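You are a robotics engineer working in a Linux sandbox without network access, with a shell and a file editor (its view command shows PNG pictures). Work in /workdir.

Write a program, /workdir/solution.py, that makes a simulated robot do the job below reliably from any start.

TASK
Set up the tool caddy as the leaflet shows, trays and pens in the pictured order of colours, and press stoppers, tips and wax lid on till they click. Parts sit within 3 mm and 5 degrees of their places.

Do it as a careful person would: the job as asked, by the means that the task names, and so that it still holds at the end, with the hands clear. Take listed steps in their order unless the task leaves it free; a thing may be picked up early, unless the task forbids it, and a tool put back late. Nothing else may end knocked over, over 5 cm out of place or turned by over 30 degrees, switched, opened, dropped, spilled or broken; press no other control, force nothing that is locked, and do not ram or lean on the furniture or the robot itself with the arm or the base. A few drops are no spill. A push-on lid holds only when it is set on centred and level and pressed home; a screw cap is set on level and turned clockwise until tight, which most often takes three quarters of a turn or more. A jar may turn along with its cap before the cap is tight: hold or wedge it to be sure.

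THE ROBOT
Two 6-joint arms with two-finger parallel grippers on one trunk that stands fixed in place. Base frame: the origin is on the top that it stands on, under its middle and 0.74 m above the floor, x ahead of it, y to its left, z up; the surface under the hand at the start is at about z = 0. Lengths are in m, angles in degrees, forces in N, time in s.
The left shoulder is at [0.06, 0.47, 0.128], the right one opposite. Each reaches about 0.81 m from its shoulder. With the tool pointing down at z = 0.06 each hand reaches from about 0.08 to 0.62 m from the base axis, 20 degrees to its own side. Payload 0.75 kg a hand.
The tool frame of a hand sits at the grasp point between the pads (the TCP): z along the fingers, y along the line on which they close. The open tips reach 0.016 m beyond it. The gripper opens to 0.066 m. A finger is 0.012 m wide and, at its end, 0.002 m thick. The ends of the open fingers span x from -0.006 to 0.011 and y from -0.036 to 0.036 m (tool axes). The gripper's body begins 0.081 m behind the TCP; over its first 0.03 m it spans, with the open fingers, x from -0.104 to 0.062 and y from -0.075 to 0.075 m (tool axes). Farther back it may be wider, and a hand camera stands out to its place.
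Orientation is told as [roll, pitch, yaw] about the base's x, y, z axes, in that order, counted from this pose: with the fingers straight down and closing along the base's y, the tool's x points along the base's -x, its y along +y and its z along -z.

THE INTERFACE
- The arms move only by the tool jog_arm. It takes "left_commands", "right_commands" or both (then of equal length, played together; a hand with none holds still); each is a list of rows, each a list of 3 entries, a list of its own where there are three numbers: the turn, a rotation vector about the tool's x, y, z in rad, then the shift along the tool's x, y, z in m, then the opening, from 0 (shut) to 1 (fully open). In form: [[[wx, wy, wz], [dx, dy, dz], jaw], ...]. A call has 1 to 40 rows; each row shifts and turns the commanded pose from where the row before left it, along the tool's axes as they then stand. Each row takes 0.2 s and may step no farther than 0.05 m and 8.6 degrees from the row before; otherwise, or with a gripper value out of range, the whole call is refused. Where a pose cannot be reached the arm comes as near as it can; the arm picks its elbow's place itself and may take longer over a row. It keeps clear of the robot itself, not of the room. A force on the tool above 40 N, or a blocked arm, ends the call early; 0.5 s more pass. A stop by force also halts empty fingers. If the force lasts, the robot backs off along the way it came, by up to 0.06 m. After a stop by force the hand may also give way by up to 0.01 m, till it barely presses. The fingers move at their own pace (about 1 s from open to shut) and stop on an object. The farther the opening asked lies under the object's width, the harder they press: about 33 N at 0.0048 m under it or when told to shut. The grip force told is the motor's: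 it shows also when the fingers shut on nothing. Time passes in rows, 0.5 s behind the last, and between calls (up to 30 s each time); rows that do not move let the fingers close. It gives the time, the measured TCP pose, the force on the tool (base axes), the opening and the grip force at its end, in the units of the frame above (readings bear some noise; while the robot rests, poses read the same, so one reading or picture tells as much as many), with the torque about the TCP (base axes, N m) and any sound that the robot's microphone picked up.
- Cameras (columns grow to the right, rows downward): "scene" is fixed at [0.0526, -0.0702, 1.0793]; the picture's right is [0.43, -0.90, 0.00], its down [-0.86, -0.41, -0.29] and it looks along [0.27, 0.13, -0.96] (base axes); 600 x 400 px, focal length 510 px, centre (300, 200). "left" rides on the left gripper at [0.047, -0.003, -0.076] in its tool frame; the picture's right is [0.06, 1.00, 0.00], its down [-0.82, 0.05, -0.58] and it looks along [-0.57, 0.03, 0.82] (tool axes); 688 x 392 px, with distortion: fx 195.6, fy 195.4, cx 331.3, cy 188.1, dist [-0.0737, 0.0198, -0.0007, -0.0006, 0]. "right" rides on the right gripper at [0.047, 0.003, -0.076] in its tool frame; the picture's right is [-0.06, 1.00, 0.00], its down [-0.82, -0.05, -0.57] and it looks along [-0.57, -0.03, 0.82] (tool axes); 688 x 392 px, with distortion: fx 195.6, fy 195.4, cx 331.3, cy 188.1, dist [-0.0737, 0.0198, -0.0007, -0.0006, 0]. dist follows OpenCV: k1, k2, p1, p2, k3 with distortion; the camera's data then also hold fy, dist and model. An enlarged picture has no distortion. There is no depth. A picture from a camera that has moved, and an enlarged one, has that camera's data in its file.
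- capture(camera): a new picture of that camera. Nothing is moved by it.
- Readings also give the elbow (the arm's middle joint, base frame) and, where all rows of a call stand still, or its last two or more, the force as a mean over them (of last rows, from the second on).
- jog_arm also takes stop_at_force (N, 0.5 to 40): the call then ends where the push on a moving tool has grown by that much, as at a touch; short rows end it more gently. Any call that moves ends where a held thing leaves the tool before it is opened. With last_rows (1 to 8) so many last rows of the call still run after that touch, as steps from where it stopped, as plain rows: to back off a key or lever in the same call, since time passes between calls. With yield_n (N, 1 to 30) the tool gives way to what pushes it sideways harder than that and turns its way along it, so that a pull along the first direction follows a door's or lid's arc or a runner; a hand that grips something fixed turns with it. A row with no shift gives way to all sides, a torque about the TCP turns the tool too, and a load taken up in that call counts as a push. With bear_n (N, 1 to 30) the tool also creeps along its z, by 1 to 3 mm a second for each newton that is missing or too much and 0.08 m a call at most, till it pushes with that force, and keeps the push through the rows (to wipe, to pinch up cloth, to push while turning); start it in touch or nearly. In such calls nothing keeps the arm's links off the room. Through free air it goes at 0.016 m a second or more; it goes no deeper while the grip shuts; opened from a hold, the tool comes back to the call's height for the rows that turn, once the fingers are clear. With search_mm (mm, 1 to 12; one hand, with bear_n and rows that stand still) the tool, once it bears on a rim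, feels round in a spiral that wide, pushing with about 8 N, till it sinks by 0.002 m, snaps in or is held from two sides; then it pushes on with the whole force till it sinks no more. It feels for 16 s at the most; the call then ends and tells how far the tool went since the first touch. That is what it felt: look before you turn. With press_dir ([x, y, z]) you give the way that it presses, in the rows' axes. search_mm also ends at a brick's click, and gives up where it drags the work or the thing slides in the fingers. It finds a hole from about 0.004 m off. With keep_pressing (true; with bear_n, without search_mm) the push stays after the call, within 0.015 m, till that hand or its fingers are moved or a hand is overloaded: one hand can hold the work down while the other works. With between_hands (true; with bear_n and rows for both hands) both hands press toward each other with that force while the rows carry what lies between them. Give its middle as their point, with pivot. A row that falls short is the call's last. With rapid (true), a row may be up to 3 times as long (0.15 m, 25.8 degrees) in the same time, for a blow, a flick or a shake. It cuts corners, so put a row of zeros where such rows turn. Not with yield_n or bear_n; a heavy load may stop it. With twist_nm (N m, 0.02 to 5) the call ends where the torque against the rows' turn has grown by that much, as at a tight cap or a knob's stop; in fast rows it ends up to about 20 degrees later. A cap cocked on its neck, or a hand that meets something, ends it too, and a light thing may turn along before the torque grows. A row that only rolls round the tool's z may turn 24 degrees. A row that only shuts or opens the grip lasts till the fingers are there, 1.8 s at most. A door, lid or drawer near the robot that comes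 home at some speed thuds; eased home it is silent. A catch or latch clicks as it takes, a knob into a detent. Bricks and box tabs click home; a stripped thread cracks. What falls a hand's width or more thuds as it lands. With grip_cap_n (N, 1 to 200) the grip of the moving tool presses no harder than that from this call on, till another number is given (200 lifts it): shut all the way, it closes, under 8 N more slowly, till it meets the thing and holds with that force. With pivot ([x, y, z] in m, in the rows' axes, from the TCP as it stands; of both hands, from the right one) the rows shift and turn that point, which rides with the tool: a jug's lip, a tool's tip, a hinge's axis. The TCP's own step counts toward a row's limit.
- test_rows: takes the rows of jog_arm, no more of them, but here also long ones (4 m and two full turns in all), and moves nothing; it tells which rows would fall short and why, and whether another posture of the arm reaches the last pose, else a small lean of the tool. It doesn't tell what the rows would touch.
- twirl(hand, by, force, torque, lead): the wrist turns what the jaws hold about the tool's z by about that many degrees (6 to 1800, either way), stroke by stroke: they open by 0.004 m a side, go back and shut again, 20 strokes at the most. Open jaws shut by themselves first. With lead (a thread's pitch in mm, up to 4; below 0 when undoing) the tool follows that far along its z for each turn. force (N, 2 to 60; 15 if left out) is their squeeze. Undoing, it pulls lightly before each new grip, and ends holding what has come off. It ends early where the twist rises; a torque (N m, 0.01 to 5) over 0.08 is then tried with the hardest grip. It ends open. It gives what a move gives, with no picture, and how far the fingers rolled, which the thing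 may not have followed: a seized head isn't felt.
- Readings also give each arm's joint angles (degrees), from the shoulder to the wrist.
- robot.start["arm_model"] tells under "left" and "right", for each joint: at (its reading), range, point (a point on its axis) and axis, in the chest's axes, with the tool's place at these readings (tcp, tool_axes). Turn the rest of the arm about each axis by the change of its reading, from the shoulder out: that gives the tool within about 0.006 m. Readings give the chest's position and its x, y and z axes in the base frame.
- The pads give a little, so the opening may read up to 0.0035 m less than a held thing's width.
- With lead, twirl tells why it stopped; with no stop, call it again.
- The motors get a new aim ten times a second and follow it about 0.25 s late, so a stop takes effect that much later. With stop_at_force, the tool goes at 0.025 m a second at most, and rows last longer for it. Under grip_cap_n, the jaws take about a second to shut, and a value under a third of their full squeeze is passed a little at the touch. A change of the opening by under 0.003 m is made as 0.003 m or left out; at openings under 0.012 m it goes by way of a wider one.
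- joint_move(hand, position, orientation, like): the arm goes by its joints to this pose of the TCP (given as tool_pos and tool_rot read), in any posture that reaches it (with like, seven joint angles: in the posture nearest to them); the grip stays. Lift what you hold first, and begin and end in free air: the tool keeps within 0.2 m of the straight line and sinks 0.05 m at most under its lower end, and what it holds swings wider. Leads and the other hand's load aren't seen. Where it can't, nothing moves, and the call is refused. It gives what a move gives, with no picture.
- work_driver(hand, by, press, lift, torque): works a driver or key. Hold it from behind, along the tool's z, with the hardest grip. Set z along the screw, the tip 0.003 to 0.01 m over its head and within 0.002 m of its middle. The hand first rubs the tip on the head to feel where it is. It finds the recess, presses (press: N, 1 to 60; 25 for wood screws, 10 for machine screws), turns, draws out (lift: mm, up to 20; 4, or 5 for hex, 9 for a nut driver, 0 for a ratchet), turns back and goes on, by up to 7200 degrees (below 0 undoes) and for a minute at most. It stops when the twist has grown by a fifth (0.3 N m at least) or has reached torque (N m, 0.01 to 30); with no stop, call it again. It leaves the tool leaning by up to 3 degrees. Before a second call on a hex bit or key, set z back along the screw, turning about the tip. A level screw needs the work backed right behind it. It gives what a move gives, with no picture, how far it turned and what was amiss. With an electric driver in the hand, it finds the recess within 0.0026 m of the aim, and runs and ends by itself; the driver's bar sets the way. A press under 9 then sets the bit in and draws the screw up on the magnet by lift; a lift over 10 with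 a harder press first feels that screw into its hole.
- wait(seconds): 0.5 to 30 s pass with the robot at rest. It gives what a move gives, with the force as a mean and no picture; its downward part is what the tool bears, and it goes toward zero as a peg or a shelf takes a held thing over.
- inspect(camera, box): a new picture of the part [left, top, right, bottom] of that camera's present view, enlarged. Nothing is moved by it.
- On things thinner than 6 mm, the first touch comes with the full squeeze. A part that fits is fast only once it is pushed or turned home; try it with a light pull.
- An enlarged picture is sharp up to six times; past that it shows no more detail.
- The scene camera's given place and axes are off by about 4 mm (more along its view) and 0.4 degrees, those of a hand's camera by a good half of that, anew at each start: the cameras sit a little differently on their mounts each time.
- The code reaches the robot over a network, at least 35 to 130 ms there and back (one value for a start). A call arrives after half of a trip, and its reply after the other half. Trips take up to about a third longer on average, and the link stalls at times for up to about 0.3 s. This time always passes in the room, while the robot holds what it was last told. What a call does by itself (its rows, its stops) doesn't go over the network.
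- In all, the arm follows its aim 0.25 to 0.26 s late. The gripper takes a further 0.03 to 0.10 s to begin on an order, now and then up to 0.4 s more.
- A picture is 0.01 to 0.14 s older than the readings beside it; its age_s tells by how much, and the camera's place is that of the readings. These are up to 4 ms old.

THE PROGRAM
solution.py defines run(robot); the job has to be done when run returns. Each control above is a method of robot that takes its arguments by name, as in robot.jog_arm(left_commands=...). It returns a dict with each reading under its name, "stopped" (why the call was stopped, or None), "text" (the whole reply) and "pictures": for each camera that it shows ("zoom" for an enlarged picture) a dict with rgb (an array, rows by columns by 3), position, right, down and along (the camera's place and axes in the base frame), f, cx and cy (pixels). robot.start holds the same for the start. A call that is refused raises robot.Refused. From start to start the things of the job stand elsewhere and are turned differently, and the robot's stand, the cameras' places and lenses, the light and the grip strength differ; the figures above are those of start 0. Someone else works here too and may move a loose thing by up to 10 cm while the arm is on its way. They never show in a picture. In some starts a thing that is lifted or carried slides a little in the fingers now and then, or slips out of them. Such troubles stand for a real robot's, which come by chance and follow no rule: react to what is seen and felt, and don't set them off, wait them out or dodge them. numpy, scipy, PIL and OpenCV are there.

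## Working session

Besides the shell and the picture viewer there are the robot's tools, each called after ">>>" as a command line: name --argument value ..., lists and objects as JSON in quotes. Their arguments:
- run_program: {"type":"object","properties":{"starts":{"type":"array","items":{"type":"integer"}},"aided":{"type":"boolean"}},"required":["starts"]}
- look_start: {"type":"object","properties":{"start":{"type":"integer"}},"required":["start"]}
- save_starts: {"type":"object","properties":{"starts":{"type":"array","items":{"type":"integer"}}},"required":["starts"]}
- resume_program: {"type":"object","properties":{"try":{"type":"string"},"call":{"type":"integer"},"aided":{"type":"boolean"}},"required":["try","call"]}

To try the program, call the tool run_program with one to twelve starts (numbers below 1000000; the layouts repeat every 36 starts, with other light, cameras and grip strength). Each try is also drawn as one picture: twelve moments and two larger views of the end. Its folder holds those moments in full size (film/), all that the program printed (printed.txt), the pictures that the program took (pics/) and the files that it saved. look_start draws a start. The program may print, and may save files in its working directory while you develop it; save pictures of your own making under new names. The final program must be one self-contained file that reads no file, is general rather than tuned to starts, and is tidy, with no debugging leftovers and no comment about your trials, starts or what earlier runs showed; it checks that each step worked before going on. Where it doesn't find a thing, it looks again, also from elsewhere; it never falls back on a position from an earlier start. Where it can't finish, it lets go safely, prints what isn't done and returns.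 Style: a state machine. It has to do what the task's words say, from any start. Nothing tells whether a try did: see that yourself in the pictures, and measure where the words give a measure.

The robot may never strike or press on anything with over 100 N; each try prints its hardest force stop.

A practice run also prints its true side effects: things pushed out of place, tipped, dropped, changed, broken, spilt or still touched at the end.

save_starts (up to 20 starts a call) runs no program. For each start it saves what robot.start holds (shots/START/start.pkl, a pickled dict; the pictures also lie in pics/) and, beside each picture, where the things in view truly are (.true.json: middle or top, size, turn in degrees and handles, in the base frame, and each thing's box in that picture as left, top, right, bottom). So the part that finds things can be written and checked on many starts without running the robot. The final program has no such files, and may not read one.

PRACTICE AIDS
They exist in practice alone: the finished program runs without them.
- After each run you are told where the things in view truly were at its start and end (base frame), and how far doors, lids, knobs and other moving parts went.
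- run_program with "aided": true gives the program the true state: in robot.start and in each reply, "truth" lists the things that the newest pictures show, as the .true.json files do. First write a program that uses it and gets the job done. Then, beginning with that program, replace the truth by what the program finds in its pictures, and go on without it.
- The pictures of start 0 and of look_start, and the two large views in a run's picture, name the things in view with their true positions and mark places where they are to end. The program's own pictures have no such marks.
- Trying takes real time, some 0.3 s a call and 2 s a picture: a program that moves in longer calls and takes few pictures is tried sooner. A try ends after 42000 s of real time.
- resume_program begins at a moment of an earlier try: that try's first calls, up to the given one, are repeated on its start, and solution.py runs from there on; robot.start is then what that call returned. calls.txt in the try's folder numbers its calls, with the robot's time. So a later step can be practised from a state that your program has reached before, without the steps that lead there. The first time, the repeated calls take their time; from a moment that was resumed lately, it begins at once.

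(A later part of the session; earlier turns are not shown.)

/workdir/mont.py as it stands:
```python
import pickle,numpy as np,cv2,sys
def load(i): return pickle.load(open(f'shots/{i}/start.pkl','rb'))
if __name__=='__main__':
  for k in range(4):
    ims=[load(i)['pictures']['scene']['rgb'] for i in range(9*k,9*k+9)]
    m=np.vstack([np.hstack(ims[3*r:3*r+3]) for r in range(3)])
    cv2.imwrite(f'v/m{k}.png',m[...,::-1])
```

```bash
mkdir -p /workdir/src; cd /workdir; cat > src/geom.py <<'E'
import math

import cv2
import numpy as np

# ---------------------------------------------------------------- geometry

RAD = math.pi / 180
X, Y, Z = np.eye(3)
TOOL_DOWN = np.diag([-1.0, 1.0, -1.0])


def unit(v):
    v = np.asarray(v, float)
    return v / (np.linalg.norm(v) + 1e-12)


def rot(w):
    """Rotation matrix of a rotation vector."""
    return cv2.Rodrigues(np.asarray(w, float).reshape(3, 1))[0]


def rotvec(R):
    return cv2.Rodrigues(np.ascontiguousarray(R[:3, :3], float))[0].ravel()


def rx(a):
    c, s = math.cos(a), math.sin(a)
    return np.array([[1, 0, 0], [0, c, -s], [0, s, c]])


def ry(a):
    c, s = math.cos(a), math.sin(a)
    return np.array([[c, 0, s], [0, 1, 0], [-s, 0, c]])


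def rz(a):
    c, s = math.cos(a), math.sin(a)
    return np.array([[c, -s, 0], [s, c, 0], [0, 0, 1]])


def pose(R=None, p=None):
    T = np.eye(4)
    if R is not None:
        T[:3, :3] = R
    if p is not None:
        T[:3, 3] = p
    return T


def inv(T):
    R = T[:3, :3].T
    return pose(R, -R @ T[:3, 3])


def apply(T, P):
    return np.asarray(P, float) @ T[:3, :3].T + T[:3, 3]


def shifted(T, d):
    """The pose moved by d in the base frame."""
    return pose(T[:3, :3], T[:3, 3] + np.asarray(d, float))


def gap(A, B):
    """Distance (m) and angle (rad) between two poses."""
    return (float(np.linalg.norm(A[:3, 3] - B[:3, 3])),
            float(np.linalg.norm(rotvec(A[:3, :3].T @ B[:3, :3]))))


def blend(A, B, s):
    w = rotvec(A[:3, :3].T @ B[:3, :3])
    return pose(A[:3, :3] @ rot(w * s), A[:3, 3] + s * (B[:3, 3] - A[:3, 3]))


def wrap(a):
    return (a + math.pi) % (2 * math.pi) - math.pi


def heading(v):
    return math.atan2(v[1], v[0])


def from_rpy(rpy):
    r, p, y = np.asarray(rpy, float) * RAD
    return rz(y) @ ry(p) @ rx(r) @ TOOL_DOWN


def to_rpy(R):
    M = R[:3, :3] @ TOOL_DOWN
    return [math.atan2(M[2, 1], M[2, 2]) / RAD,
            -math.asin(max(-1.0, min(1.0, M[2, 0]))) / RAD,
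            math.atan2(M[1, 0], M[0, 0]) / RAD]


# -------------------------------------------------------------- kinematics

class Chain:
    """Kinematics of one arm: six joints with a spherical wrist."""

    UPPER_BEND = math.atan2(0.06, 0.3)
    FLANGE = np.array([[0.0, 0, 1], [0, 1, 0], [-1, 0, 0]])
    USED = [0, 1, 3, 4, 5, 6]

    def __init__(self, model, chest):
        points = np.array(model["point"])
        self.side = 1.0 if model["axis"][0][2] > 0 else -1.0
        self.shoulder = points[1] + np.asarray(chest)
        self.upper = float(np.linalg.norm(points[3] - points[1]))
        self.fore = float(np.linalg.norm(points[5] - points[3]))
        self.hand = float(np.linalg.norm(np.array(model["tcp"]) - points[5]))
        self.low, self.high = (np.array(model["range"])[self.USED] * RAD).T

    def frames(self, q):
        """Joint axes, a point on each, and the pose of the tool."""
        s = self.side
        R1 = rz(s * q[0])
        lean = q[1] + self.UPPER_BEND
        elbow = self.shoulder + self.upper * (R1 @ [math.sin(lean), 0, math.cos(lean)])
        R3 = R1 @ ry(q[1] + q[2] - math.pi / 2)
        wrist = elbow + self.fore * R3[:, 0]
        R4 = R3 @ rx(s * q[3])
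        R6 = R4 @ ry(q[4]) @ rx(s * q[5])
        axes = np.array([s * Z, R1[:, 1], R1[:, 1], s * R3[:, 0], R4[:, 1], s * R6[:, 0]])
        points = np.array([self.shoulder, self.shoulder, elbow, wrist, wrist, wrist])
        return axes, points, pose(R6 @ self.FLANGE, wrist + self.hand * R6[:, 0])

    def forward(self, q):
        return self.frames(q)[2]

    def jacobian(self, q):
        """Rows: the tool's shift, then its turn, both in base axes."""
        axes, points, T = self.frames(q)
        return np.vstack([np.cross(axes, T[:3, 3] - points).T, axes.T])

    def solve(self, T, flipped=False):
        """Joint angles for a tool pose (elbow up), ranges unchecked; None beyond reach."""
        d = T[:3, 3] - self.hand * T[:3, 2] - self.shoulder
        a, b, c = self.upper, self.fore, math.sqrt(d @ d)
        if not abs(a - b) + 0.02 < c < a + b:
            return None
        turn = math.atan2(d[1], d[0])
        lean = (math.atan2(math.hypot(d[0], d[1]), d[2])
                - math.acos((a * a + c * c - b * b) / (2 * a * c)))
        q2 = lean - self.UPPER_BEND
        q3 = math.pi - math.acos((a * a + b * b - c * c) / (2 * a * b)) + self.UPPER_BEND
        M = (rz(turn) @ ry(q2 + q3 - math.pi / 2)).T @ T[:3, :3] @ self.FLANGE.T
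        k = -1.0 if flipped else 1.0
        q5 = k * math.acos(max(-1.0, min(1.0, M[0, 0])))
        q4 = math.atan2(k * M[1, 0], -k * M[2, 0])
        q6 = math.atan2(k * M[0, 1], k * M[0, 2])
        s = self.side
        return np.array([s * turn, q2, q3, s * q4, q5, s * q6])

    def nearest(self, T, like):
        """The solution in the same wrist posture as the joint angles like."""
        found = [q for q in (self.solve(T), self.solve(T, True)) if q is not None]
        if not found:
            return None
        found = [like + wrap(q - like) for q in found]
        return min(found, key=lambda q: np.abs(q - like).sum())

    def margin(self, q):
        return float(min((q - self.low).min(), (self.high - q).min()))
E
cat > t1.py <<'E'
import sys; sys.path.insert(0,'src')
from geom import *
from mont import load
np.set_printoptions(precision=4,suppress=True,linewidth=200)
for i in range(0,36,4):
    d=load(i)
    for h in ('left','right'):
        c=Chain(d['arm_model'][h],d['chest position'])
        q=np.array(d['arm_model'][h]['at'])[c.USED]*RAD
        T=c.forward(q); M=pose(from_rpy(d[h+'_tool_rot']),d[h+'_tool_pos'])
        p=d['pictures'][h]; C=pose(np.array([p['right'],p['down'],p['along']]).T,p['position'])
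        K=inv(T)@C
        print(h,c.shoulder,round(c.upper,4),round(c.fore,4),round(c.hand,4),(T[:3,3]-M[:3,3])*1000,round(gap(T,M)[1]/RAD,2),(c.solve(M)-q)/RAD,K[:3,3],rotvec(K)/RAD,p['f'],p['cx'],p['dist'][:2])
E
python3 t1.py
```

```text
left [0.0599 0.47   0.1281] 0.3059 0.3 0.1997 [ 0.2824 -0.2712 -0.0596] 0.08 [ 0.0147 -0.0801  0.0951 -0.0355 -0.019   0.0913] [ 0.0472 -0.0033 -0.0756] [-28.173  -26.5547  83.5909] 195.6 331.3 [-0.0737  0.0198]
right [ 0.0599 -0.47    0.1281] 0.3059 0.3 0.1997 [0.0112 0.1603 0.0803] 0.07 [ 0.0187 -0.0552  0.1053 -0.0656 -0.0563  0.036 ] [ 0.0476  0.0017 -0.0767] [-26.9649 -28.64    90.2633] 195.6 331.3 [-0.0737  0.0198]
left [0.06   0.4701 0.1281] 0.3059 0.3 0.1997 [ 0.3339 -0.2033  0.073 ] 0.08 [ 0.0533 -0.1156  0.1697 -0.0705 -0.0973  0.0533] [ 0.0473 -0.0033 -0.0757] [-28.0947 -26.4766  83.5439] 195.6 331.3 [-0.0737  0.0198]
right [ 0.06   -0.4699  0.1281] 0.3059 0.3 0.1997 [-0.0637  0.485  -0.2288] 0.11 [-0.0025 -0.1136  0.147  -0.0917 -0.0519  0.0417] [ 0.0476  0.0016 -0.0766] [-26.88   -28.5598  90.2139] 195.6 331.3 [-0.0737  0.0198]
left [0.06   0.4699 0.1279] 0.3059 0.3001 0.1998 [ 0.1406 -0.5869 -0.2312] 0.08 [-0.0311 -0.1072  0.0914 -0.0219  0.0058  0.0417] [ 0.0473 -0.0029 -0.0758] [-28.1248 -26.4542  83.4831] 195.6 331.3 [-0.0737  0.0198]
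right [ 0.06   -0.4701  0.1279] 0.3059 0.3 0.1998 [ 0.2739  0.2017 -0.3946] 0.08 [ 0.0279 -0.1705  0.2212 -0.0409 -0.1205  0.0372] [ 0.0476  0.0021 -0.0769] [-26.9276 -28.579   90.1659] 195.6 331.3 [-0.0737  0.0198]
left [0.0601 0.47   0.1279] 0.3059 0.2999 0.1997 [ 0.3489 -0.3978 -0.4044] 0.08 [ 0.0157 -0.1752  0.2239 -0.0257 -0.068   0.0853] [ 0.0471 -0.0032 -0.0759] [-28.0637 -26.5411  83.5732] 195.6 331.3 [-0.0737  0.0198]
right [ 0.0601 -0.47    0.1279] 0.3059 0.3 0.1997 [ 0.2775  0.3774 -0.0748] 0.02 [ 0.0036 -0.0886  0.0955 -0.017  -0.0028  0.0108] [ 0.0479  0.0018 -0.0763] [-26.8255 -28.6465  90.2437] 195.6 331.3 [-0.0737  0.0198]
left [0.0599 0.4701 0.128 ] 0.3059 0.3 0.1998 [ 0.165  -0.2386 -0.3025] 0.03 [ 0.0042 -0.051   0.0038 -0.0165  0.0424  0.0208] [ 0.047  -0.0031 -0.0757] [-28.1061 -26.4661  83.649 ] 195.6 331.3 [-0.0737  0.0198]
right [ 0.0599 -0.4699  0.128 ] 0.3059 0.3 0.1997 [-0.0033  0.288  -0.5647] 0.07 [ 0.0051 -0.0471 -0.0352 -0.0641  0.0621  0.0066] [ 0.0476  0.0017 -0.0765] [-26.8903 -28.5715  90.3083] 195.6 331.3 [-0.0737  0.0198]
left [0.0601 0.4701 0.1279] 0.3059 0.3 0.1997 [ 0.1133 -0.2486 -0.4194] 0.08 [ 0.0193 -0.0538 -0.0056 -0.0599  0.0571  0.0754] [ 0.0474 -0.0036 -0.076 ] [-28.0976 -26.492   83.524 ] 195.6 331.3 [-0.0737  0.0198]
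right [ 0.0601 -0.4699  0.1279] 0.3059 0.3 0.1997 [ 0.3925  0.5272 -0.2538] 0.07 [ 0.0072 -0.1637  0.1739 -0.0543 -0.0602  0.0035] [ 0.048   0.0017 -0.0766] [-26.873  -28.6087  90.1993] 195.6 331.3 [-0.0737  0.0198]
left [0.06   0.47   0.1279] 0.3059 0.2999 0.1997 [ 0.218  -0.0357 -0.1138] 0.08 [ 0.0438 -0.052   0.05   -0.0486 -0.0245  0.0935] [ 0.0471 -0.0032 -0.0758] [-28.1623 -26.3581  83.6256] 195.6 331.3 [-0.0737  0.0198]
right [ 0.06   -0.47    0.1279] 0.3059 0.2999 0.1997 [ 0.0535  0.4998 -0.3592] 0.05 [-0.0143 -0.0874  0.0712 -0.0417  0.0262  0.0072] [ 0.0479  0.0017 -0.0765] [-26.9378 -28.4818  90.2858] 195.6 331.3 [-0.0737  0.0198]
left [0.06   0.4698 0.128 ] 0.3058 0.3 0.1998 [ 0.2061 -0.5643 -0.2473] 0.05 [-0.0068 -0.0931  0.08   -0.0439  0.0404  0.0028] [ 0.0472 -0.003  -0.076 ] [-28.0907 -26.4849  83.59  ] 195.6 331.3 [-0.0737  0.0198]
right [ 0.06   -0.4702  0.128 ] 0.3059 0.2999 0.1997 [ 0.2133  0.09   -0.2162] 0.08 [ 0.0254 -0.0846  0.0801 -0.0229 -0.0552  0.073 ] [ 0.0476  0.0021 -0.0764] [-26.8615 -28.5952  90.2809] 195.6 331.3 [-0.0737  0.0198]
left [0.0599 0.47   0.1281] 0.3059 0.3 0.1997 [ 0.3592 -0.4043  0.056 ] 0.14 [ 0.0185 -0.1516  0.2013 -0.0583 -0.1225  0.129 ] [ 0.0471 -0.003  -0.0756] [-28.1118 -26.3748  83.6151] 195.6 331.3 [-0.0737  0.0198]
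right [ 0.0599 -0.47    0.1281] 0.3059 0.3 0.1998 [ 0.1843  0.1838 -0.0557] 0.11 [ 0.0324 -0.1128  0.1606 -0.0644 -0.1087  0.0793] [ 0.0475  0.0017 -0.0764] [-26.8811 -28.4719  90.2711] 195.6 331.3 [-0.0737  0.0198]
```

```bash
cd /workdir; cat > dev.py <<'E'
"""development helpers (not part of the final program)"""
import sys,pickle,json,glob,os
sys.path.insert(0,'/workdir/src')
from geom import *
np.set_printoptions(precision=4,suppress=True,linewidth=200)
def campose(p): return pose(np.array([p['right'],p['down'],p['along']]).T,p['position'])
def proj(p,P):
    c=apply(inv(campose(p)),np.atleast_2d(P)); x=c[:,:2]/c[:,2:]
    if 'dist' in p:
        k1,k2,p1,p2,k3=p['dist']; r2=(x**2).sum(1,keepdims=True)
        x=x*(1+k1*r2+k2*r2**2)
    return x*[p['f'],p.get('fy',p['f'])]+[p['cx'],p['cy']]
def sheet(ims,path,cols=3,w=600):
    ims=[cv2.resize(i,(w,int(w*i.shape[0]/i.shape[1])),interpolation=cv2.INTER_AREA if i.shape[1]>w else cv2.INTER_CUBIC) for i in ims]
    h=max(i.shape[0] for i in ims)
    ims=[np.pad(i,((0,h-i.shape[0]),(0,0),(0,0))) for i in ims]
    while len(ims)%cols: ims.append(np.zeros_like(ims[0]))
    cv2.imwrite(path,np.vstack([np.hstack(ims[r:r+cols]) for r in range(0,len(ims),cols)])[...,::-1])
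def last_run(k=-1): return sorted(glob.glob('/workdir/runs/*_start*'),key=lambda s:int(os.path.basename(s).split('_')[0]))[k]
E
cat > solution.py <<'E'
import sys; sys.path.insert(0,'/workdir')
from dev import *
import time
LOG=[]
def run(robot):
    st=robot.start
    ch={h:Chain(st['arm_model'][h],st['chest position']) for h in ('left','right')}
    K={h:inv(pose(from_rpy(st[h+'_tool_rot']),st[h+'_tool_pos']))@campose(st['pictures'][h]) for h in ch}
    def jm(h,T):
        q=ch[h].solve(T)
        if q is None or ch[h].margin(q)<0.02: print('no ik'); return None
        like=list(np.insert(q/RAD,2,0))
        try: r=robot.joint_move(hand=h,position=list(T[:3,3]),orientation=to_rpy(T),like=like)
        except robot.Refused as e: print('refused',e); return None
        return robot.wait(seconds=0.5)
    def view(h,tag,P,yaw,tilt,dist,size,above=0.0):
        R=rz(yaw*RAD)@ry(tilt*RAD)@TOOL_DOWN
        d=R@K[h][:3,:3]@unit([0,-above,1])
        cam=np.array(P)-dist*d
        T=pose(R,cam-R@K[h][:3,3])
        if T[2,3]<0.045: print('low',tag,T[2,3]); return
        r=jm(h,T)
        if r is None: print('skip',tag); return
        t0=time.time()
        p=robot.capture(camera=h)['pictures'][h]
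        u=proj(p,P)[0]; w=max(58,size/dist*196)
        z=robot.inspect(camera=h,box=[int(u[0]-w),int(u[1]-w*.57),int(u[0]+w),int(u[1]+w*.57)])['pictures']['zoom']
        print(tag,T[:3,3],r[h+'_tool_pos'],r[h+'_joint angles'],time.time()-t0)
        LOG.append(dict(tag=tag,h=h,cmd=T,r={k:v for k,v in r.items() if k!='pictures'},full=p,zoom=z))
    down=lambda p,yaw=0:pose(rz(yaw*RAD)@TOOL_DOWN,p)
    jm('right',down([0.3,-0.4,0.25]))
    for yaw,tilt in [(0,0),(-60,0),(-120,0),(60,0),(0,30),(-60,30),(-40,-20)]:
        view('left','tray',[0.389,0.214,0.009],yaw,tilt,0.17,0.085,0.2)
    for yaw,tilt in [(0,0),(-90,0),(90,0),(0,30),(-40,-25)]:
        view('left','stopper',[0.332,0.312,0.005],yaw,tilt,0.16,0.04,0.2)
    for yaw,tilt in [(0,0),(-60,0),(-120,0),(-60,20),(-60,-20),(-90,-20)]:
        view('left','caddy',[0.331,-0.042,0.017],yaw,tilt,0.25,0.19,0.5)
    jm('left',down([0.3,0.35,0.25]))
    for yaw,tilt in [(0,0),(60,0),(120,0),(60,20),(60,-20),(90,-20)]:
        view('right','caddy',[0.331,-0.042,0.017],yaw,tilt,0.25,0.19,0.5)
    for yaw,tilt in [(0,0),(90,0),(-90,0),(180,0),(0,30),(40,-25)]:
        view('right','tip',[0.381,-0.29,0.007],yaw,tilt,0.16,0.04,0.2)
    for yaw,tilt in [(0,0),(60,30),(60,-25)]:
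        view('right','pot',[0.208,-0.186,0.011],yaw,tilt,0.17,0.04,0.2)
    for yaw,tilt in [(0,0),(70,0),(60,30),(60,-25)]:
        view('right','pens',[0.259,-0.331,0.019],yaw,tilt,0.2,0.12,0.3)
    for yaw,tilt in [(60,0),(60,30),(60,-25)]:
        view('right','lid',[0.15,-0.03,0.006],yaw,tilt,0.17,0.06,0.2)
    pickle.dump(LOG,open('log.pkl','wb'))
E
```

```text
(no output)
```

>>> run_program --starts '[13]'

```text
start 13: the program ran to its end; ended at 118 s after 144 calls; force stops 0; side effects: none; picture: runs/006_start13/film.png
truly, at the start (base frame, m): tool caddy middle [0.331, -0.042, 0.017], turned -91.0 degrees; spouted tray middle [0.389, 0.214, 0.009], turned 26.0 degrees; spouted tray middle [0.463, 0.094, 0.009], turned 178.0 degrees; spouted tray middle [0.569, 0.307, 0.009], turned 110.0 degrees; spouted tray middle [0.121, 0.289, 0.009], turned 162.0 degrees; resin pen middle [0.24, -0.375, 0.019], turned -114.0 degrees; resin pen middle [0.279, -0.285, 0.019], turned -114.0 degrees; resin pen middle [0.259, -0.331, 0.019], turned -114.0 degrees; wax pot middle [0.208, -0.186, 0.011], turned -104.0 degrees; spout stopper middle [0.324, 0.149, 0.005], turned -1.0 degrees; spout stopper middle [0.265, 0.172, 0.005], turned -50.0 degrees; spout stopper middle [0.332, 0.312, 0.005], turned 78.0 degrees; spout stopper middle [0.267, 0.298, 0.005], turned -127.0 degrees; placer tip middle [0.32, -0.223, 0.007], turned -155.0 degrees; placer tip middle [0.475, -0.319, 0.007], turned 47.0 degrees; placer tip middle [0.381, -0.29, 0.007], turned -176.0 degrees
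truly, at the end (base frame, m): tool caddy middle [0.331, -0.042, 0.017], turned -91.0 degrees; spouted tray middle [0.389, 0.214, 0.009], turned 26.0 degrees; spouted tray middle [0.463, 0.094, 0.009], turned 178.0 degrees; spouted tray middle [0.569, 0.307, 0.009], turned 110.0 degrees; spouted tray middle [0.121, 0.289, 0.009], turned 162.0 degrees; resin pen middle [0.24, -0.375, 0.019], turned -114.0 degrees; resin pen middle [0.279, -0.285, 0.019], turned -114.0 degrees; resin pen middle [0.259, -0.331, 0.019], turned -114.0 degrees; wax pot middle [0.208, -0.186, 0.011], turned -104.0 degrees; spout stopper middle [0.324, 0.149, 0.005], turned -1.0 degrees; spout stopper middle [0.265, 0.172, 0.005], turned -50.0 degrees; spout stopper middle [0.332, 0.312, 0.005], turned 78.0 degrees; spout stopper middle [0.267, 0.298, 0.005], turned -127.0 degrees; placer tip middle [0.32, -0.223, 0.007], turned -155.0 degrees; placer tip middle [0.475, -0.319, 0.007], turned 47.0 degrees; placer tip middle [0.381, -0.29, 0.007], turned -176.0 degrees
04559803009033
caddy [ 0.3415 -0.042   0.1878] [0.342, -0.044, 0.1798] [56.5, 33.9, 0.0, 49.3, 0.0, 97.9, 56.4] 0.9159872531890869
caddy [ 0.3363 -0.0329  0.1878] [0.3361, -0.034, 0.1801] [57.7, 35.6, 0.0, 46.3, -0.1, 99.3, -2.0] 0.9481658935546875
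caddy [ 0.3258 -0.0329  0.1878] [0.328, -0.0325, 0.1681] [58.6, 35.5, 0.0, 48.8, -0.1, 98.1, -61.2] 1.0824244022369385
no ik
skip caddy
caddy [ 0.3067 -0.0841  0.1811] [0.307, -0.0827, 0.1649] [57.0, 8.9, 0.0, 92.6, 1.2, 61.0, -3.7] 1.00058913230896
caddy [ 0.331  -0.0906  0.1811] [0.3289, -0.0922, 0.174] [49.2, 11.3, 0.0, 87.8, 13.6, 67.2, -44.6] 0.9261224269866943
tip [ 0.3641 -0.2883  0.077 ] [0.3622, -0.2881, 0.0661] [31.1, 7.9, 0.0, 112.3, -0.1, 61.8, 30.7] 1.0099592208862305
tip [ 0.3793 -0.3069  0.077 ] [0.3748, -0.3087, 0.0666] [27.2, 7.9, 0.0, 112.2, -0.1, 61.7, -62.8] 0.9120347499847412
tip [ 0.3827 -0.2731  0.077 ] [0.3781, -0.2761, 0.0722] [31.3, 10.1, 0.0, 107.9, 0.1, 63.0, 121.0] 0.9535865783691406
tip [ 0.3979 -0.2917  0.077 ] [0.3936, -0.2928, 0.0721] [28.1, 11.0, 0.0, 106.7, -0.2, 63.4, -151.9] 0.8909275531768799
tip [ 0.4014 -0.2883  0.0761] [0.3983, -0.2899, 0.0707] [22.5, 29.7, 0.0, 83.2, 10.8, 96.0, 20.5] 0.8945939540863037
tip [ 0.3455 -0.3176  0.0633] [0.3441, -0.3178, 0.056] [23.9, -8.1, 0.0, 138.4, 15.0, 28.0, -28.1] 0.8889648914337158
pot [ 0.1871 -0.1841  0.0901] [0.1856, -0.1879, 0.086] [66.0, -2.1, 0.0, 120.9, 0.0, 62.1, 66.0] 0.9230899810791016
pot [ 0.2171 -0.1665  0.09  ] [0.2156, -0.1696, 0.0858] [62.1, 22.1, 0.0, 92.8, 1.0, 95.8, 1.8] 0.9394872188568115
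pot [ 0.1801 -0.2304  0.0739] [0.1801, -0.2314, 0.0696] [64.9, -21.8, 0.0, 147.8, -4.2, 30.4, 8.1] 0.946730375289917
pens [ 0.2435 -0.3294  0.1324] [0.2404, -0.3318, 0.1279] [37.5, -21.2, 0.0, 131.0, 0.0, 70.8, 36.8] 0.9266467094421387
pens [ 0.2522 -0.345   0.1324] [0.2504, -0.3456, 0.128] [33.2, -21.2, 0.0, 131.0, 0.0, 70.8, -36.6] 0.8642740249633789
pens [ 0.2793 -0.2927  0.1249] [0.2774, -0.2949, 0.1211] [44.2, 8.3, 0.0, 106.0, -7.6, 95.3, -14.6] 0.8884475231170654
pens [ 0.2267 -0.3839  0.1152] [0.2262, -0.3839, 0.1139] [6.4, -42.1, 0.0, 150.4, 22.9, 59.3, -63.2] 1.0534265041351318
lid [ 0.1379 -0.0472  0.0851] [0.1376, -0.0518, 0.0791] [79.5, 18.5, 0.0, 93.9, 0.0, 68.5, 19.4] 0.9883699417114258
lid [ 0.1591 -0.0105  0.085 ] [0.1579, -0.0122, 0.0778] [74.8, 49.9, 0.0, 45.1, 8.0, 114.8, 16.4] 0.8974740505218506
lid [ 0.1221 -0.0744  0.0689] [0.123, -0.0765, 0.0563] [86.3, 5.6, 0.0, 121.4, -19.6, 34.2, 40.7] 0.786482572555542
```

```bash
cd /workdir; cp runs/006_start13/log.pkl log6.pkl; python3 -c "
from dev import *
L=pickle.load(open('log6.pkl','rb'))
print([(i,l['tag']) for i,l in enumerate(L)])
sheet([l['zoom']['rgb'] for l in L if l['tag'] in('tray','stopper')],'v/a.png')
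sheet([l['zoom']['rgb'] for l in L if l['tag'] in('tip','pot','lid')],'v/b.png')
sheet([l['zoom']['rgb'] for l in L if l['tag'] in('caddy','pens')],'v/c.png')
"
```

```text
[(0, 'tray'), (1, 'tray'), (2, 'tray'), (3, 'tray'), (4, 'tray'), (5, 'tray'), (6, 'tray'), (7, 'stopper'), (8, 'stopper'), (9, 'stopper'), (10, 'stopper'), (11, 'stopper'), (12, 'caddy'), (13, 'caddy'), (14, 'caddy'), (15, 'caddy'), (16, 'caddy'), (17, 'caddy'), (18, 'caddy'), (19, 'tip'), (20, 'tip'), (21, 'tip'), (22, 'tip'), (23, 'tip'), (24, 'tip'), (25, 'pot'), (26, 'pot'), (27, 'pot'), (28, 'pens'), (29, 'pens'), (30, 'pens'), (31, 'pens'), (32, 'lid'), (33, 'lid'), (34, 'lid')]
```

View /workdir/v/a.png

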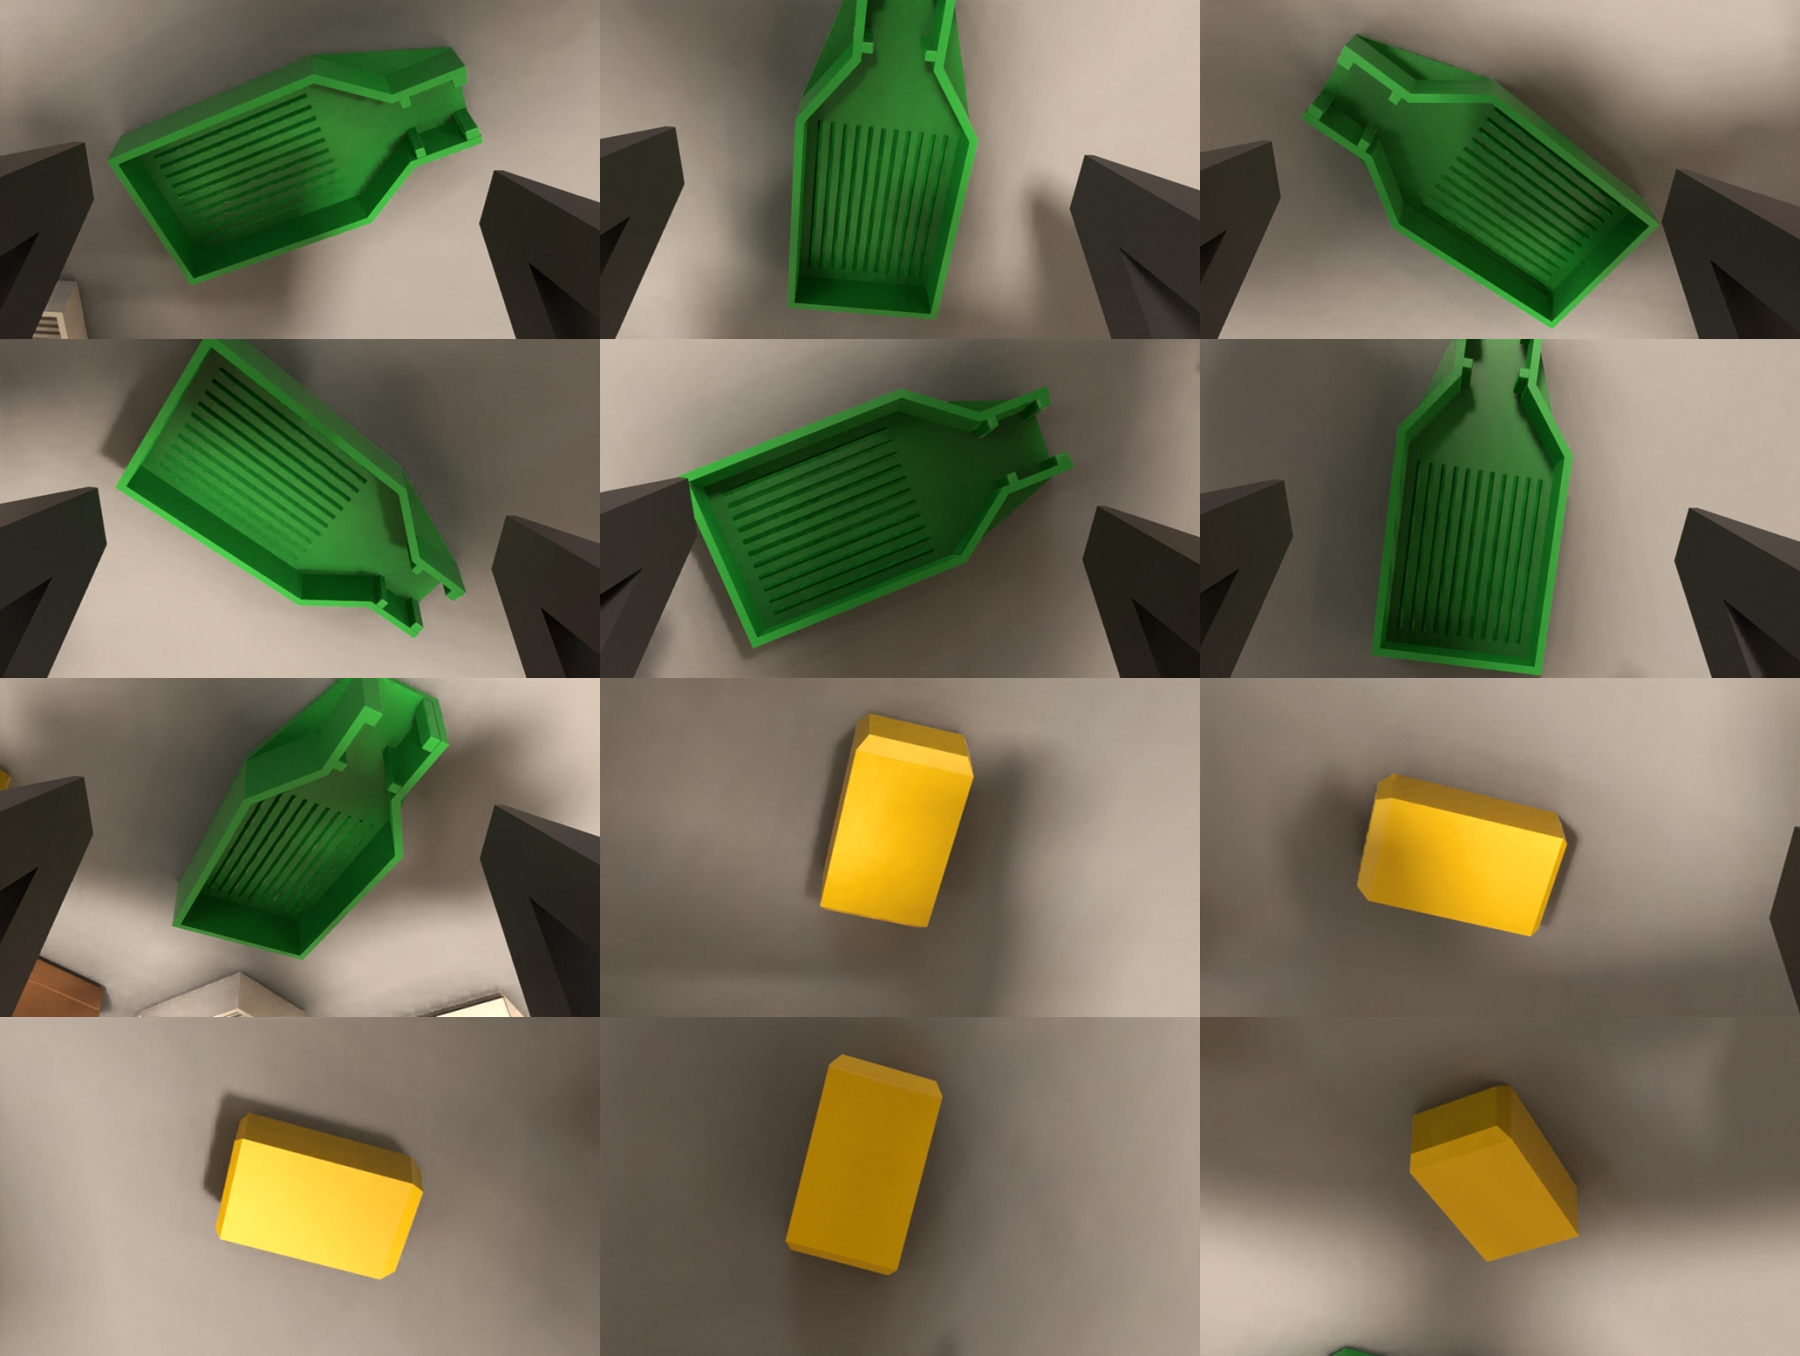

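View /workdir/v/b.png

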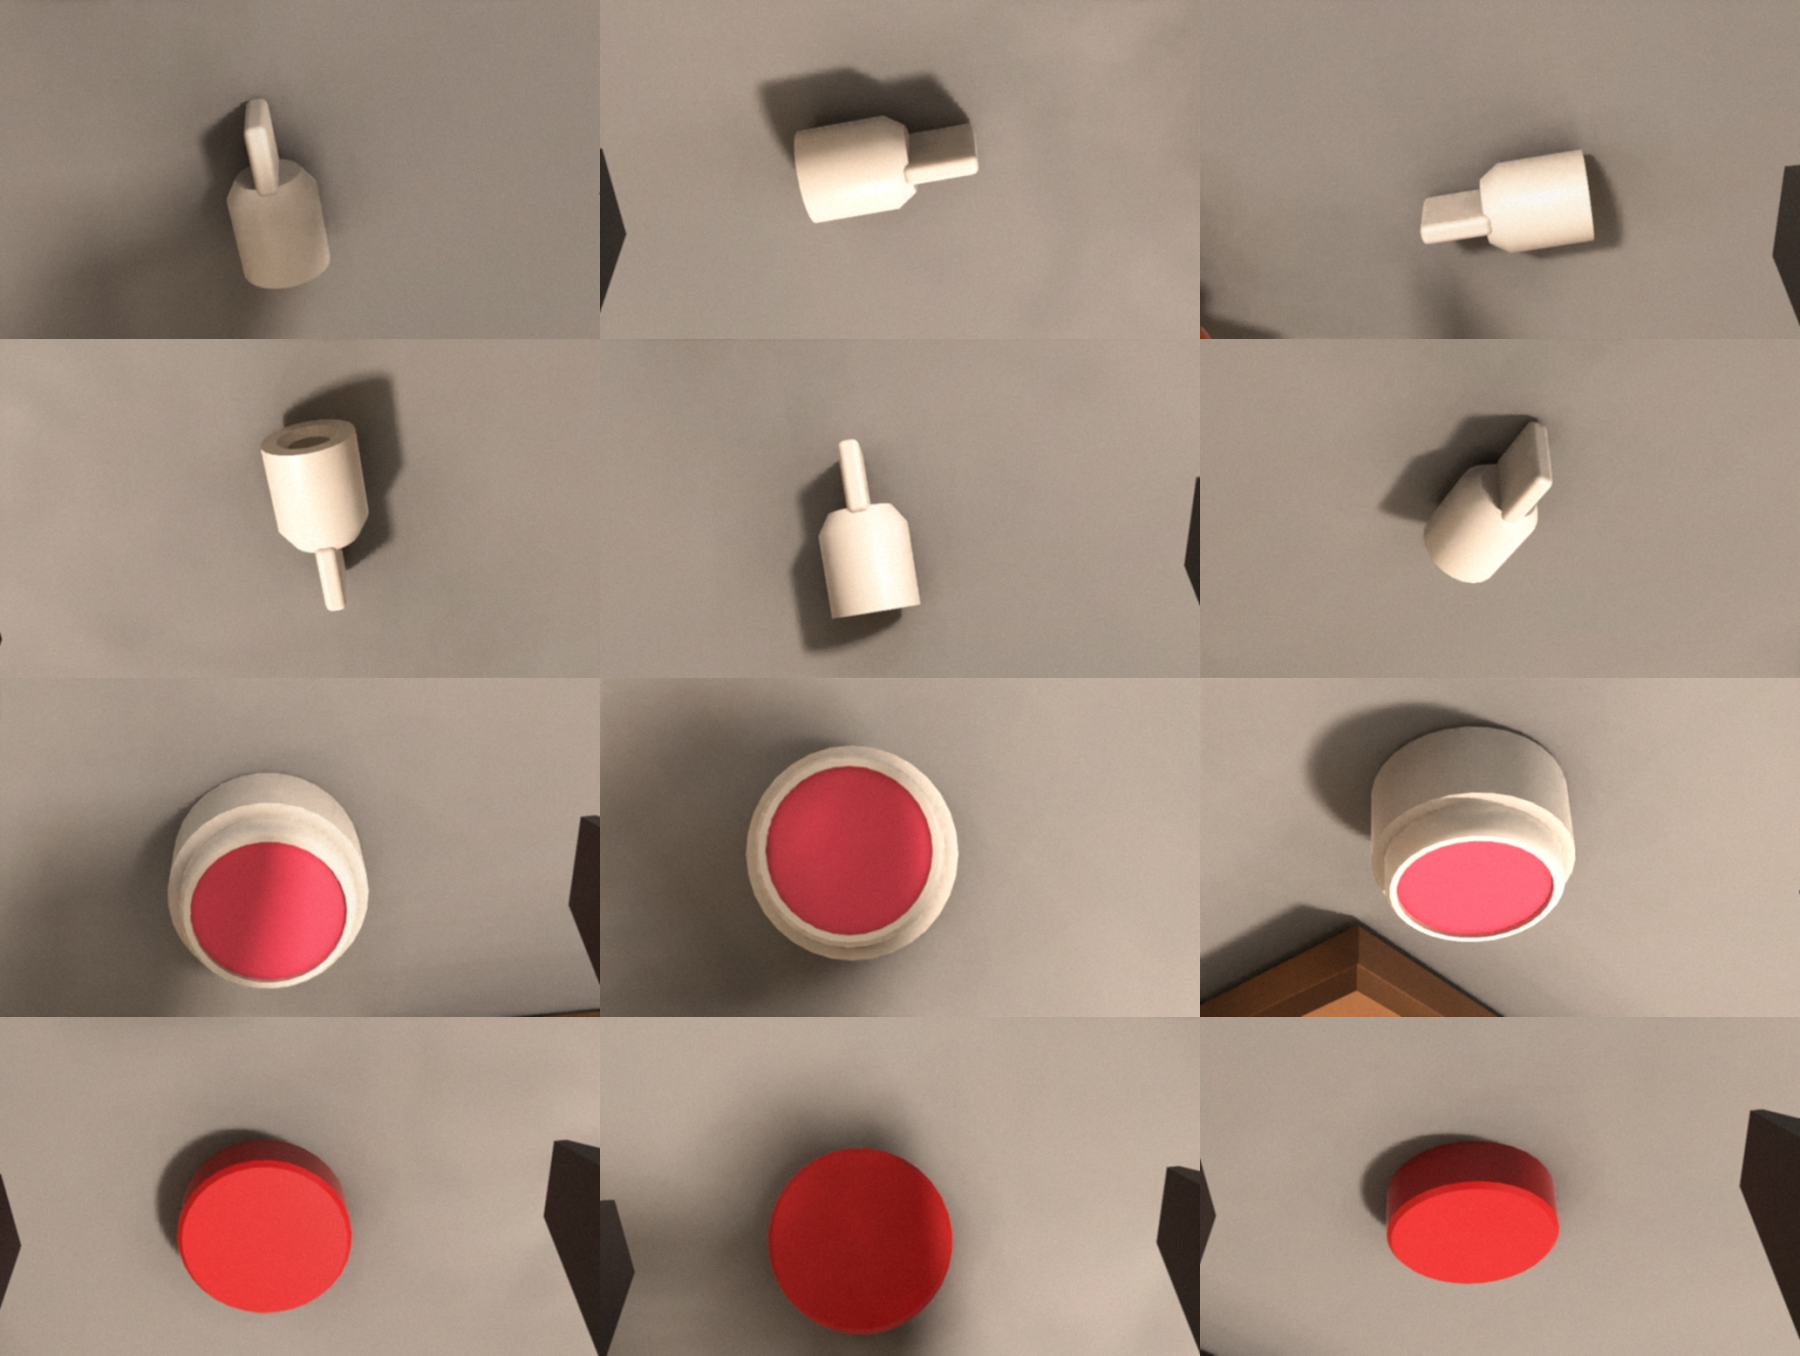

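View /workdir/v/c.png

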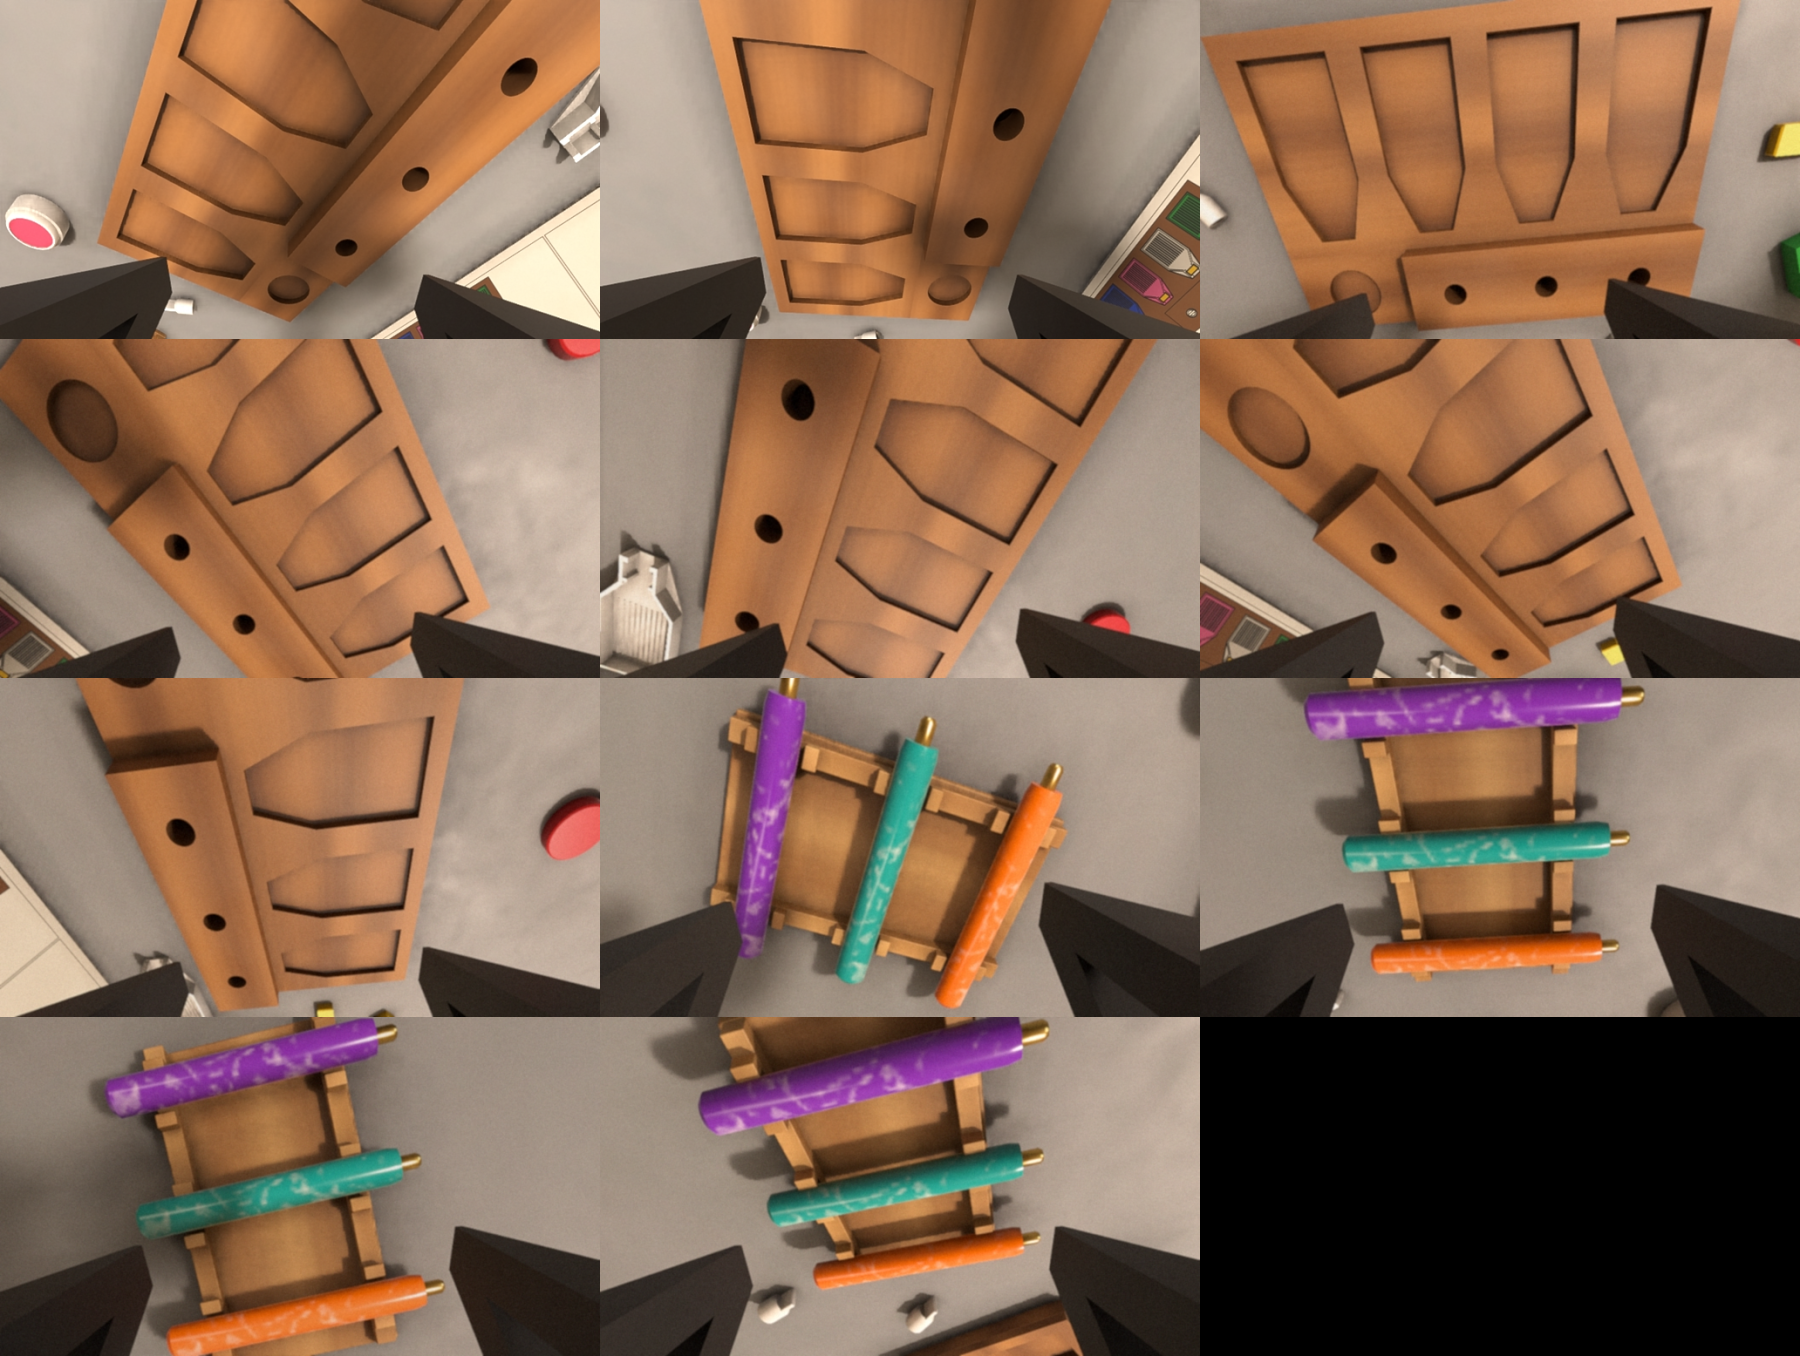

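```bash
cd /workdir; cat > solution.py <<'E'
import sys; sys.path.insert(0,'/workdir')
from dev import *
import time
LOG=[];MOV=[]
def run(robot):
    st=robot.start
    ch={h:Chain(st['arm_model'][h],st['chest position']) for h in ('left','right')}
    K={h:inv(pose(from_rpy(st[h+'_tool_rot']),st[h+'_tool_pos']))@campose(st['pictures'][h]) for h in ch}
    cmd={}; jaw={'left':1,'right':1}
    strip=lambda r:{k:v for k,v in r.items() if k not in('pictures','text')}
    def jm(h,T):
        q=ch[h].solve(T)
        if q is None or ch[h].margin(q)<0.02: print('no ik'); return None
        like=list(np.insert(q/RAD,2,0))
        try: r=robot.joint_move(hand=h,position=list(T[:3,3]),orientation=to_rpy(T),like=like)
        except robot.Refused as e: print('refused',e); return None
        cmd[h]=T
        return robot.wait(seconds=0.5)
    def rows(h,Ts):
        out=[]
        for T in Ts:
            D=inv(cmd[h])@T; out.append([list(rotvec(D)),list(D[:3,3]),jaw[h]]); cmd[h]=T
        return out
    def grip(h,j):
        jaw[h]=j; return robot.jog_arm(**{h+'_commands':[[[0,0,0],[0,0,0],j]]*3})
    def shot(h,tag,box,r):
        z=robot.inspect(camera=h,box=box)['pictures']['zoom']
        LOG.append(dict(tag=tag,h=h,r=strip(r),zoom=z))
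    down=lambda p,yaw=0:pose(rz(yaw*RAD)@TOOL_DOWN,p)
    jm('right',down([0.3,-0.3,0.3]))
    jm('left',down([0.3,0.12,0.2],-90))
    R=rz(90*RAD)@ry(-55*RAD)@TOOL_DOWN
    jm('right',pose(R,[0.3,-0.10,0.2]))
    for yaw in (-90,0,-135,-180,90):
        jm('left',down([0.3,0.12,0.2],yaw))
        for j in ((1,0.6,0.25,0) if yaw in(-90,) else (0.25,)):
            r=grip('left',j)
            shot('right',f'all {yaw} {j}',[130,100,530,330],r)
            shot('right',f'tip {yaw} {j}',[260,150,400,230],r)
            if yaw==-90: shot('left',f'own {j}',[230,115,430,230],r);shot('left',f'ownw {j}',[0,0,688,392],r)
    grip('left',1)
    jm('right',down([0.3,-0.3,0.25])); jm('left',down([0.3,0.3,0.25]))
    rng=np.random.default_rng(0)
    for k in range(22):
        qs={}
        for h in ch:
            s=ch[h].side
            while True:
                a=rng.uniform(10,75)*RAD; d=rng.uniform(0.2,0.6)
                p=ch[h].shoulder+[d*np.cos(a),s*d*np.sin(a),0]; p[2]=rng.uniform(0.15,0.2)
                az=rng.uniform(-np.pi,np.pi)
                T=pose(rot(np.array([np.cos(az),np.sin(az),0])*rng.uniform(0,45)*RAD)@rz(s*a+rng.uniform(-1.5,1.5))@TOOL_DOWN,p)
                q=ch[h].solve(T)
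                if q is not None and ch[h].margin(q)>0.25 and q[4]>0.4 and q[2]>0.6 and p[0]<0.44 and p[0]>0.17 and -s*p[1]>0.14: break
            if jm(h,T) is not None: qs[h]=q
        if len(qs)<2: continue
        dq=np.zeros(6); seq=[]
        for step in (np.ones(6),-np.ones(6),-np.ones(6),np.ones(6),rng.choice([-1,1],6),rng.normal(size=6)*.4,rng.normal(size=6)*.4,rng.normal(size=6)*.4):
            step=step*np.array([1.5,2.5,2.5,1.5,1.5,1.5])*RAD; n=int(rng.choice([1,3,6]))
            r=robot.jog_arm(**{h+'_commands':rows(h,[ch[h].forward(qs[h]+dq+step*(i+1)/n) for i in range(n)]) for h in ch})
            dq=dq+step
            r2=robot.wait(seconds=0.6)
            MOV.append(dict(k=k,n=n,step=step,qc={h:qs[h]+dq for h in ch},r=strip(r),r2=strip(r2)))
    pickle.dump((LOG,MOV),open('log.pkl','wb'))
E
```

```text
(no output)
```

>>> run_program --starts '[13]'

```text
start 13: the program ran to its end; ended at 603 s after 493 calls; force stops 0; side effects: none; picture: runs/007_start13/film.png
truly, at the start (base frame, m): tool caddy middle [0.331, -0.042, 0.017], turned -91.0 degrees; spouted tray middle [0.389, 0.214, 0.009], turned 26.0 degrees; spouted tray middle [0.463, 0.094, 0.009], turned 178.0 degrees; spouted tray middle [0.569, 0.307, 0.009], turned 110.0 degrees; spouted tray middle [0.121, 0.289, 0.009], turned 162.0 degrees; resin pen middle [0.24, -0.375, 0.019], turned -114.0 degrees; resin pen middle [0.279, -0.285, 0.019], turned -114.0 degrees; resin pen middle [0.259, -0.331, 0.019], turned -114.0 degrees; wax pot middle [0.208, -0.186, 0.011], turned -104.0 degrees; spout stopper middle [0.324, 0.149, 0.005], turned -1.0 degrees; spout stopper middle [0.265, 0.172, 0.005], turned -50.0 degrees; spout stopper middle [0.332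, 0.312, 0.005], turned 78.0 degrees; spout stopper middle [0.267, 0.298, 0.005], turned -127.0 degrees; placer tip middle [0.32, -0.223, 0.007], turned -155.0 degrees; placer tip middle [0.475, -0.319, 0.007], turned 47.0 degrees; placer tip middle [0.381, -0.29, 0.007], turned -176.0 degrees
truly, at the end (base frame, m): tool caddy middle [0.331, -0.042, 0.017], turned -91.0 degrees; spouted tray middle [0.389, 0.214, 0.009], turned 26.0 degrees; spouted tray middle [0.463, 0.094, 0.009], turned 178.0 degrees; spouted tray middle [0.569, 0.307, 0.009], turned 110.0 degrees; spouted tray middle [0.121, 0.289, 0.009], turned 162.0 degrees; resin pen middle [0.24, -0.375, 0.019], turned -114.0 degrees; resin pen middle [0.279, -0.285, 0.019], turned -114.0 degrees; resin pen middle [0.259, -0.331, 0.019], turned -114.0 degrees; wax pot middle [0.208, -0.186, 0.011], turned -104.0 degrees; spout stopper middle [0.324, 0.149, 0.005], turned -1.0 degrees; spout stopper middle [0.265, 0.172, 0.005], turned -50.0 degrees; spout stopper middle [0.332, 0.312, 0.005], turned 78.0 degrees; spout stopper middle [0.267, 0.298, 0.005], turned -127.0 degrees; placer tip middle [0.32, -0.223, 0.007], turned -155.0 degrees; placer tip middle [0.475, -0.319, 0.007], turned 47.0 degrees; placer tip middle [0.381, -0.29, 0.007], turned -176.0 degrees
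```

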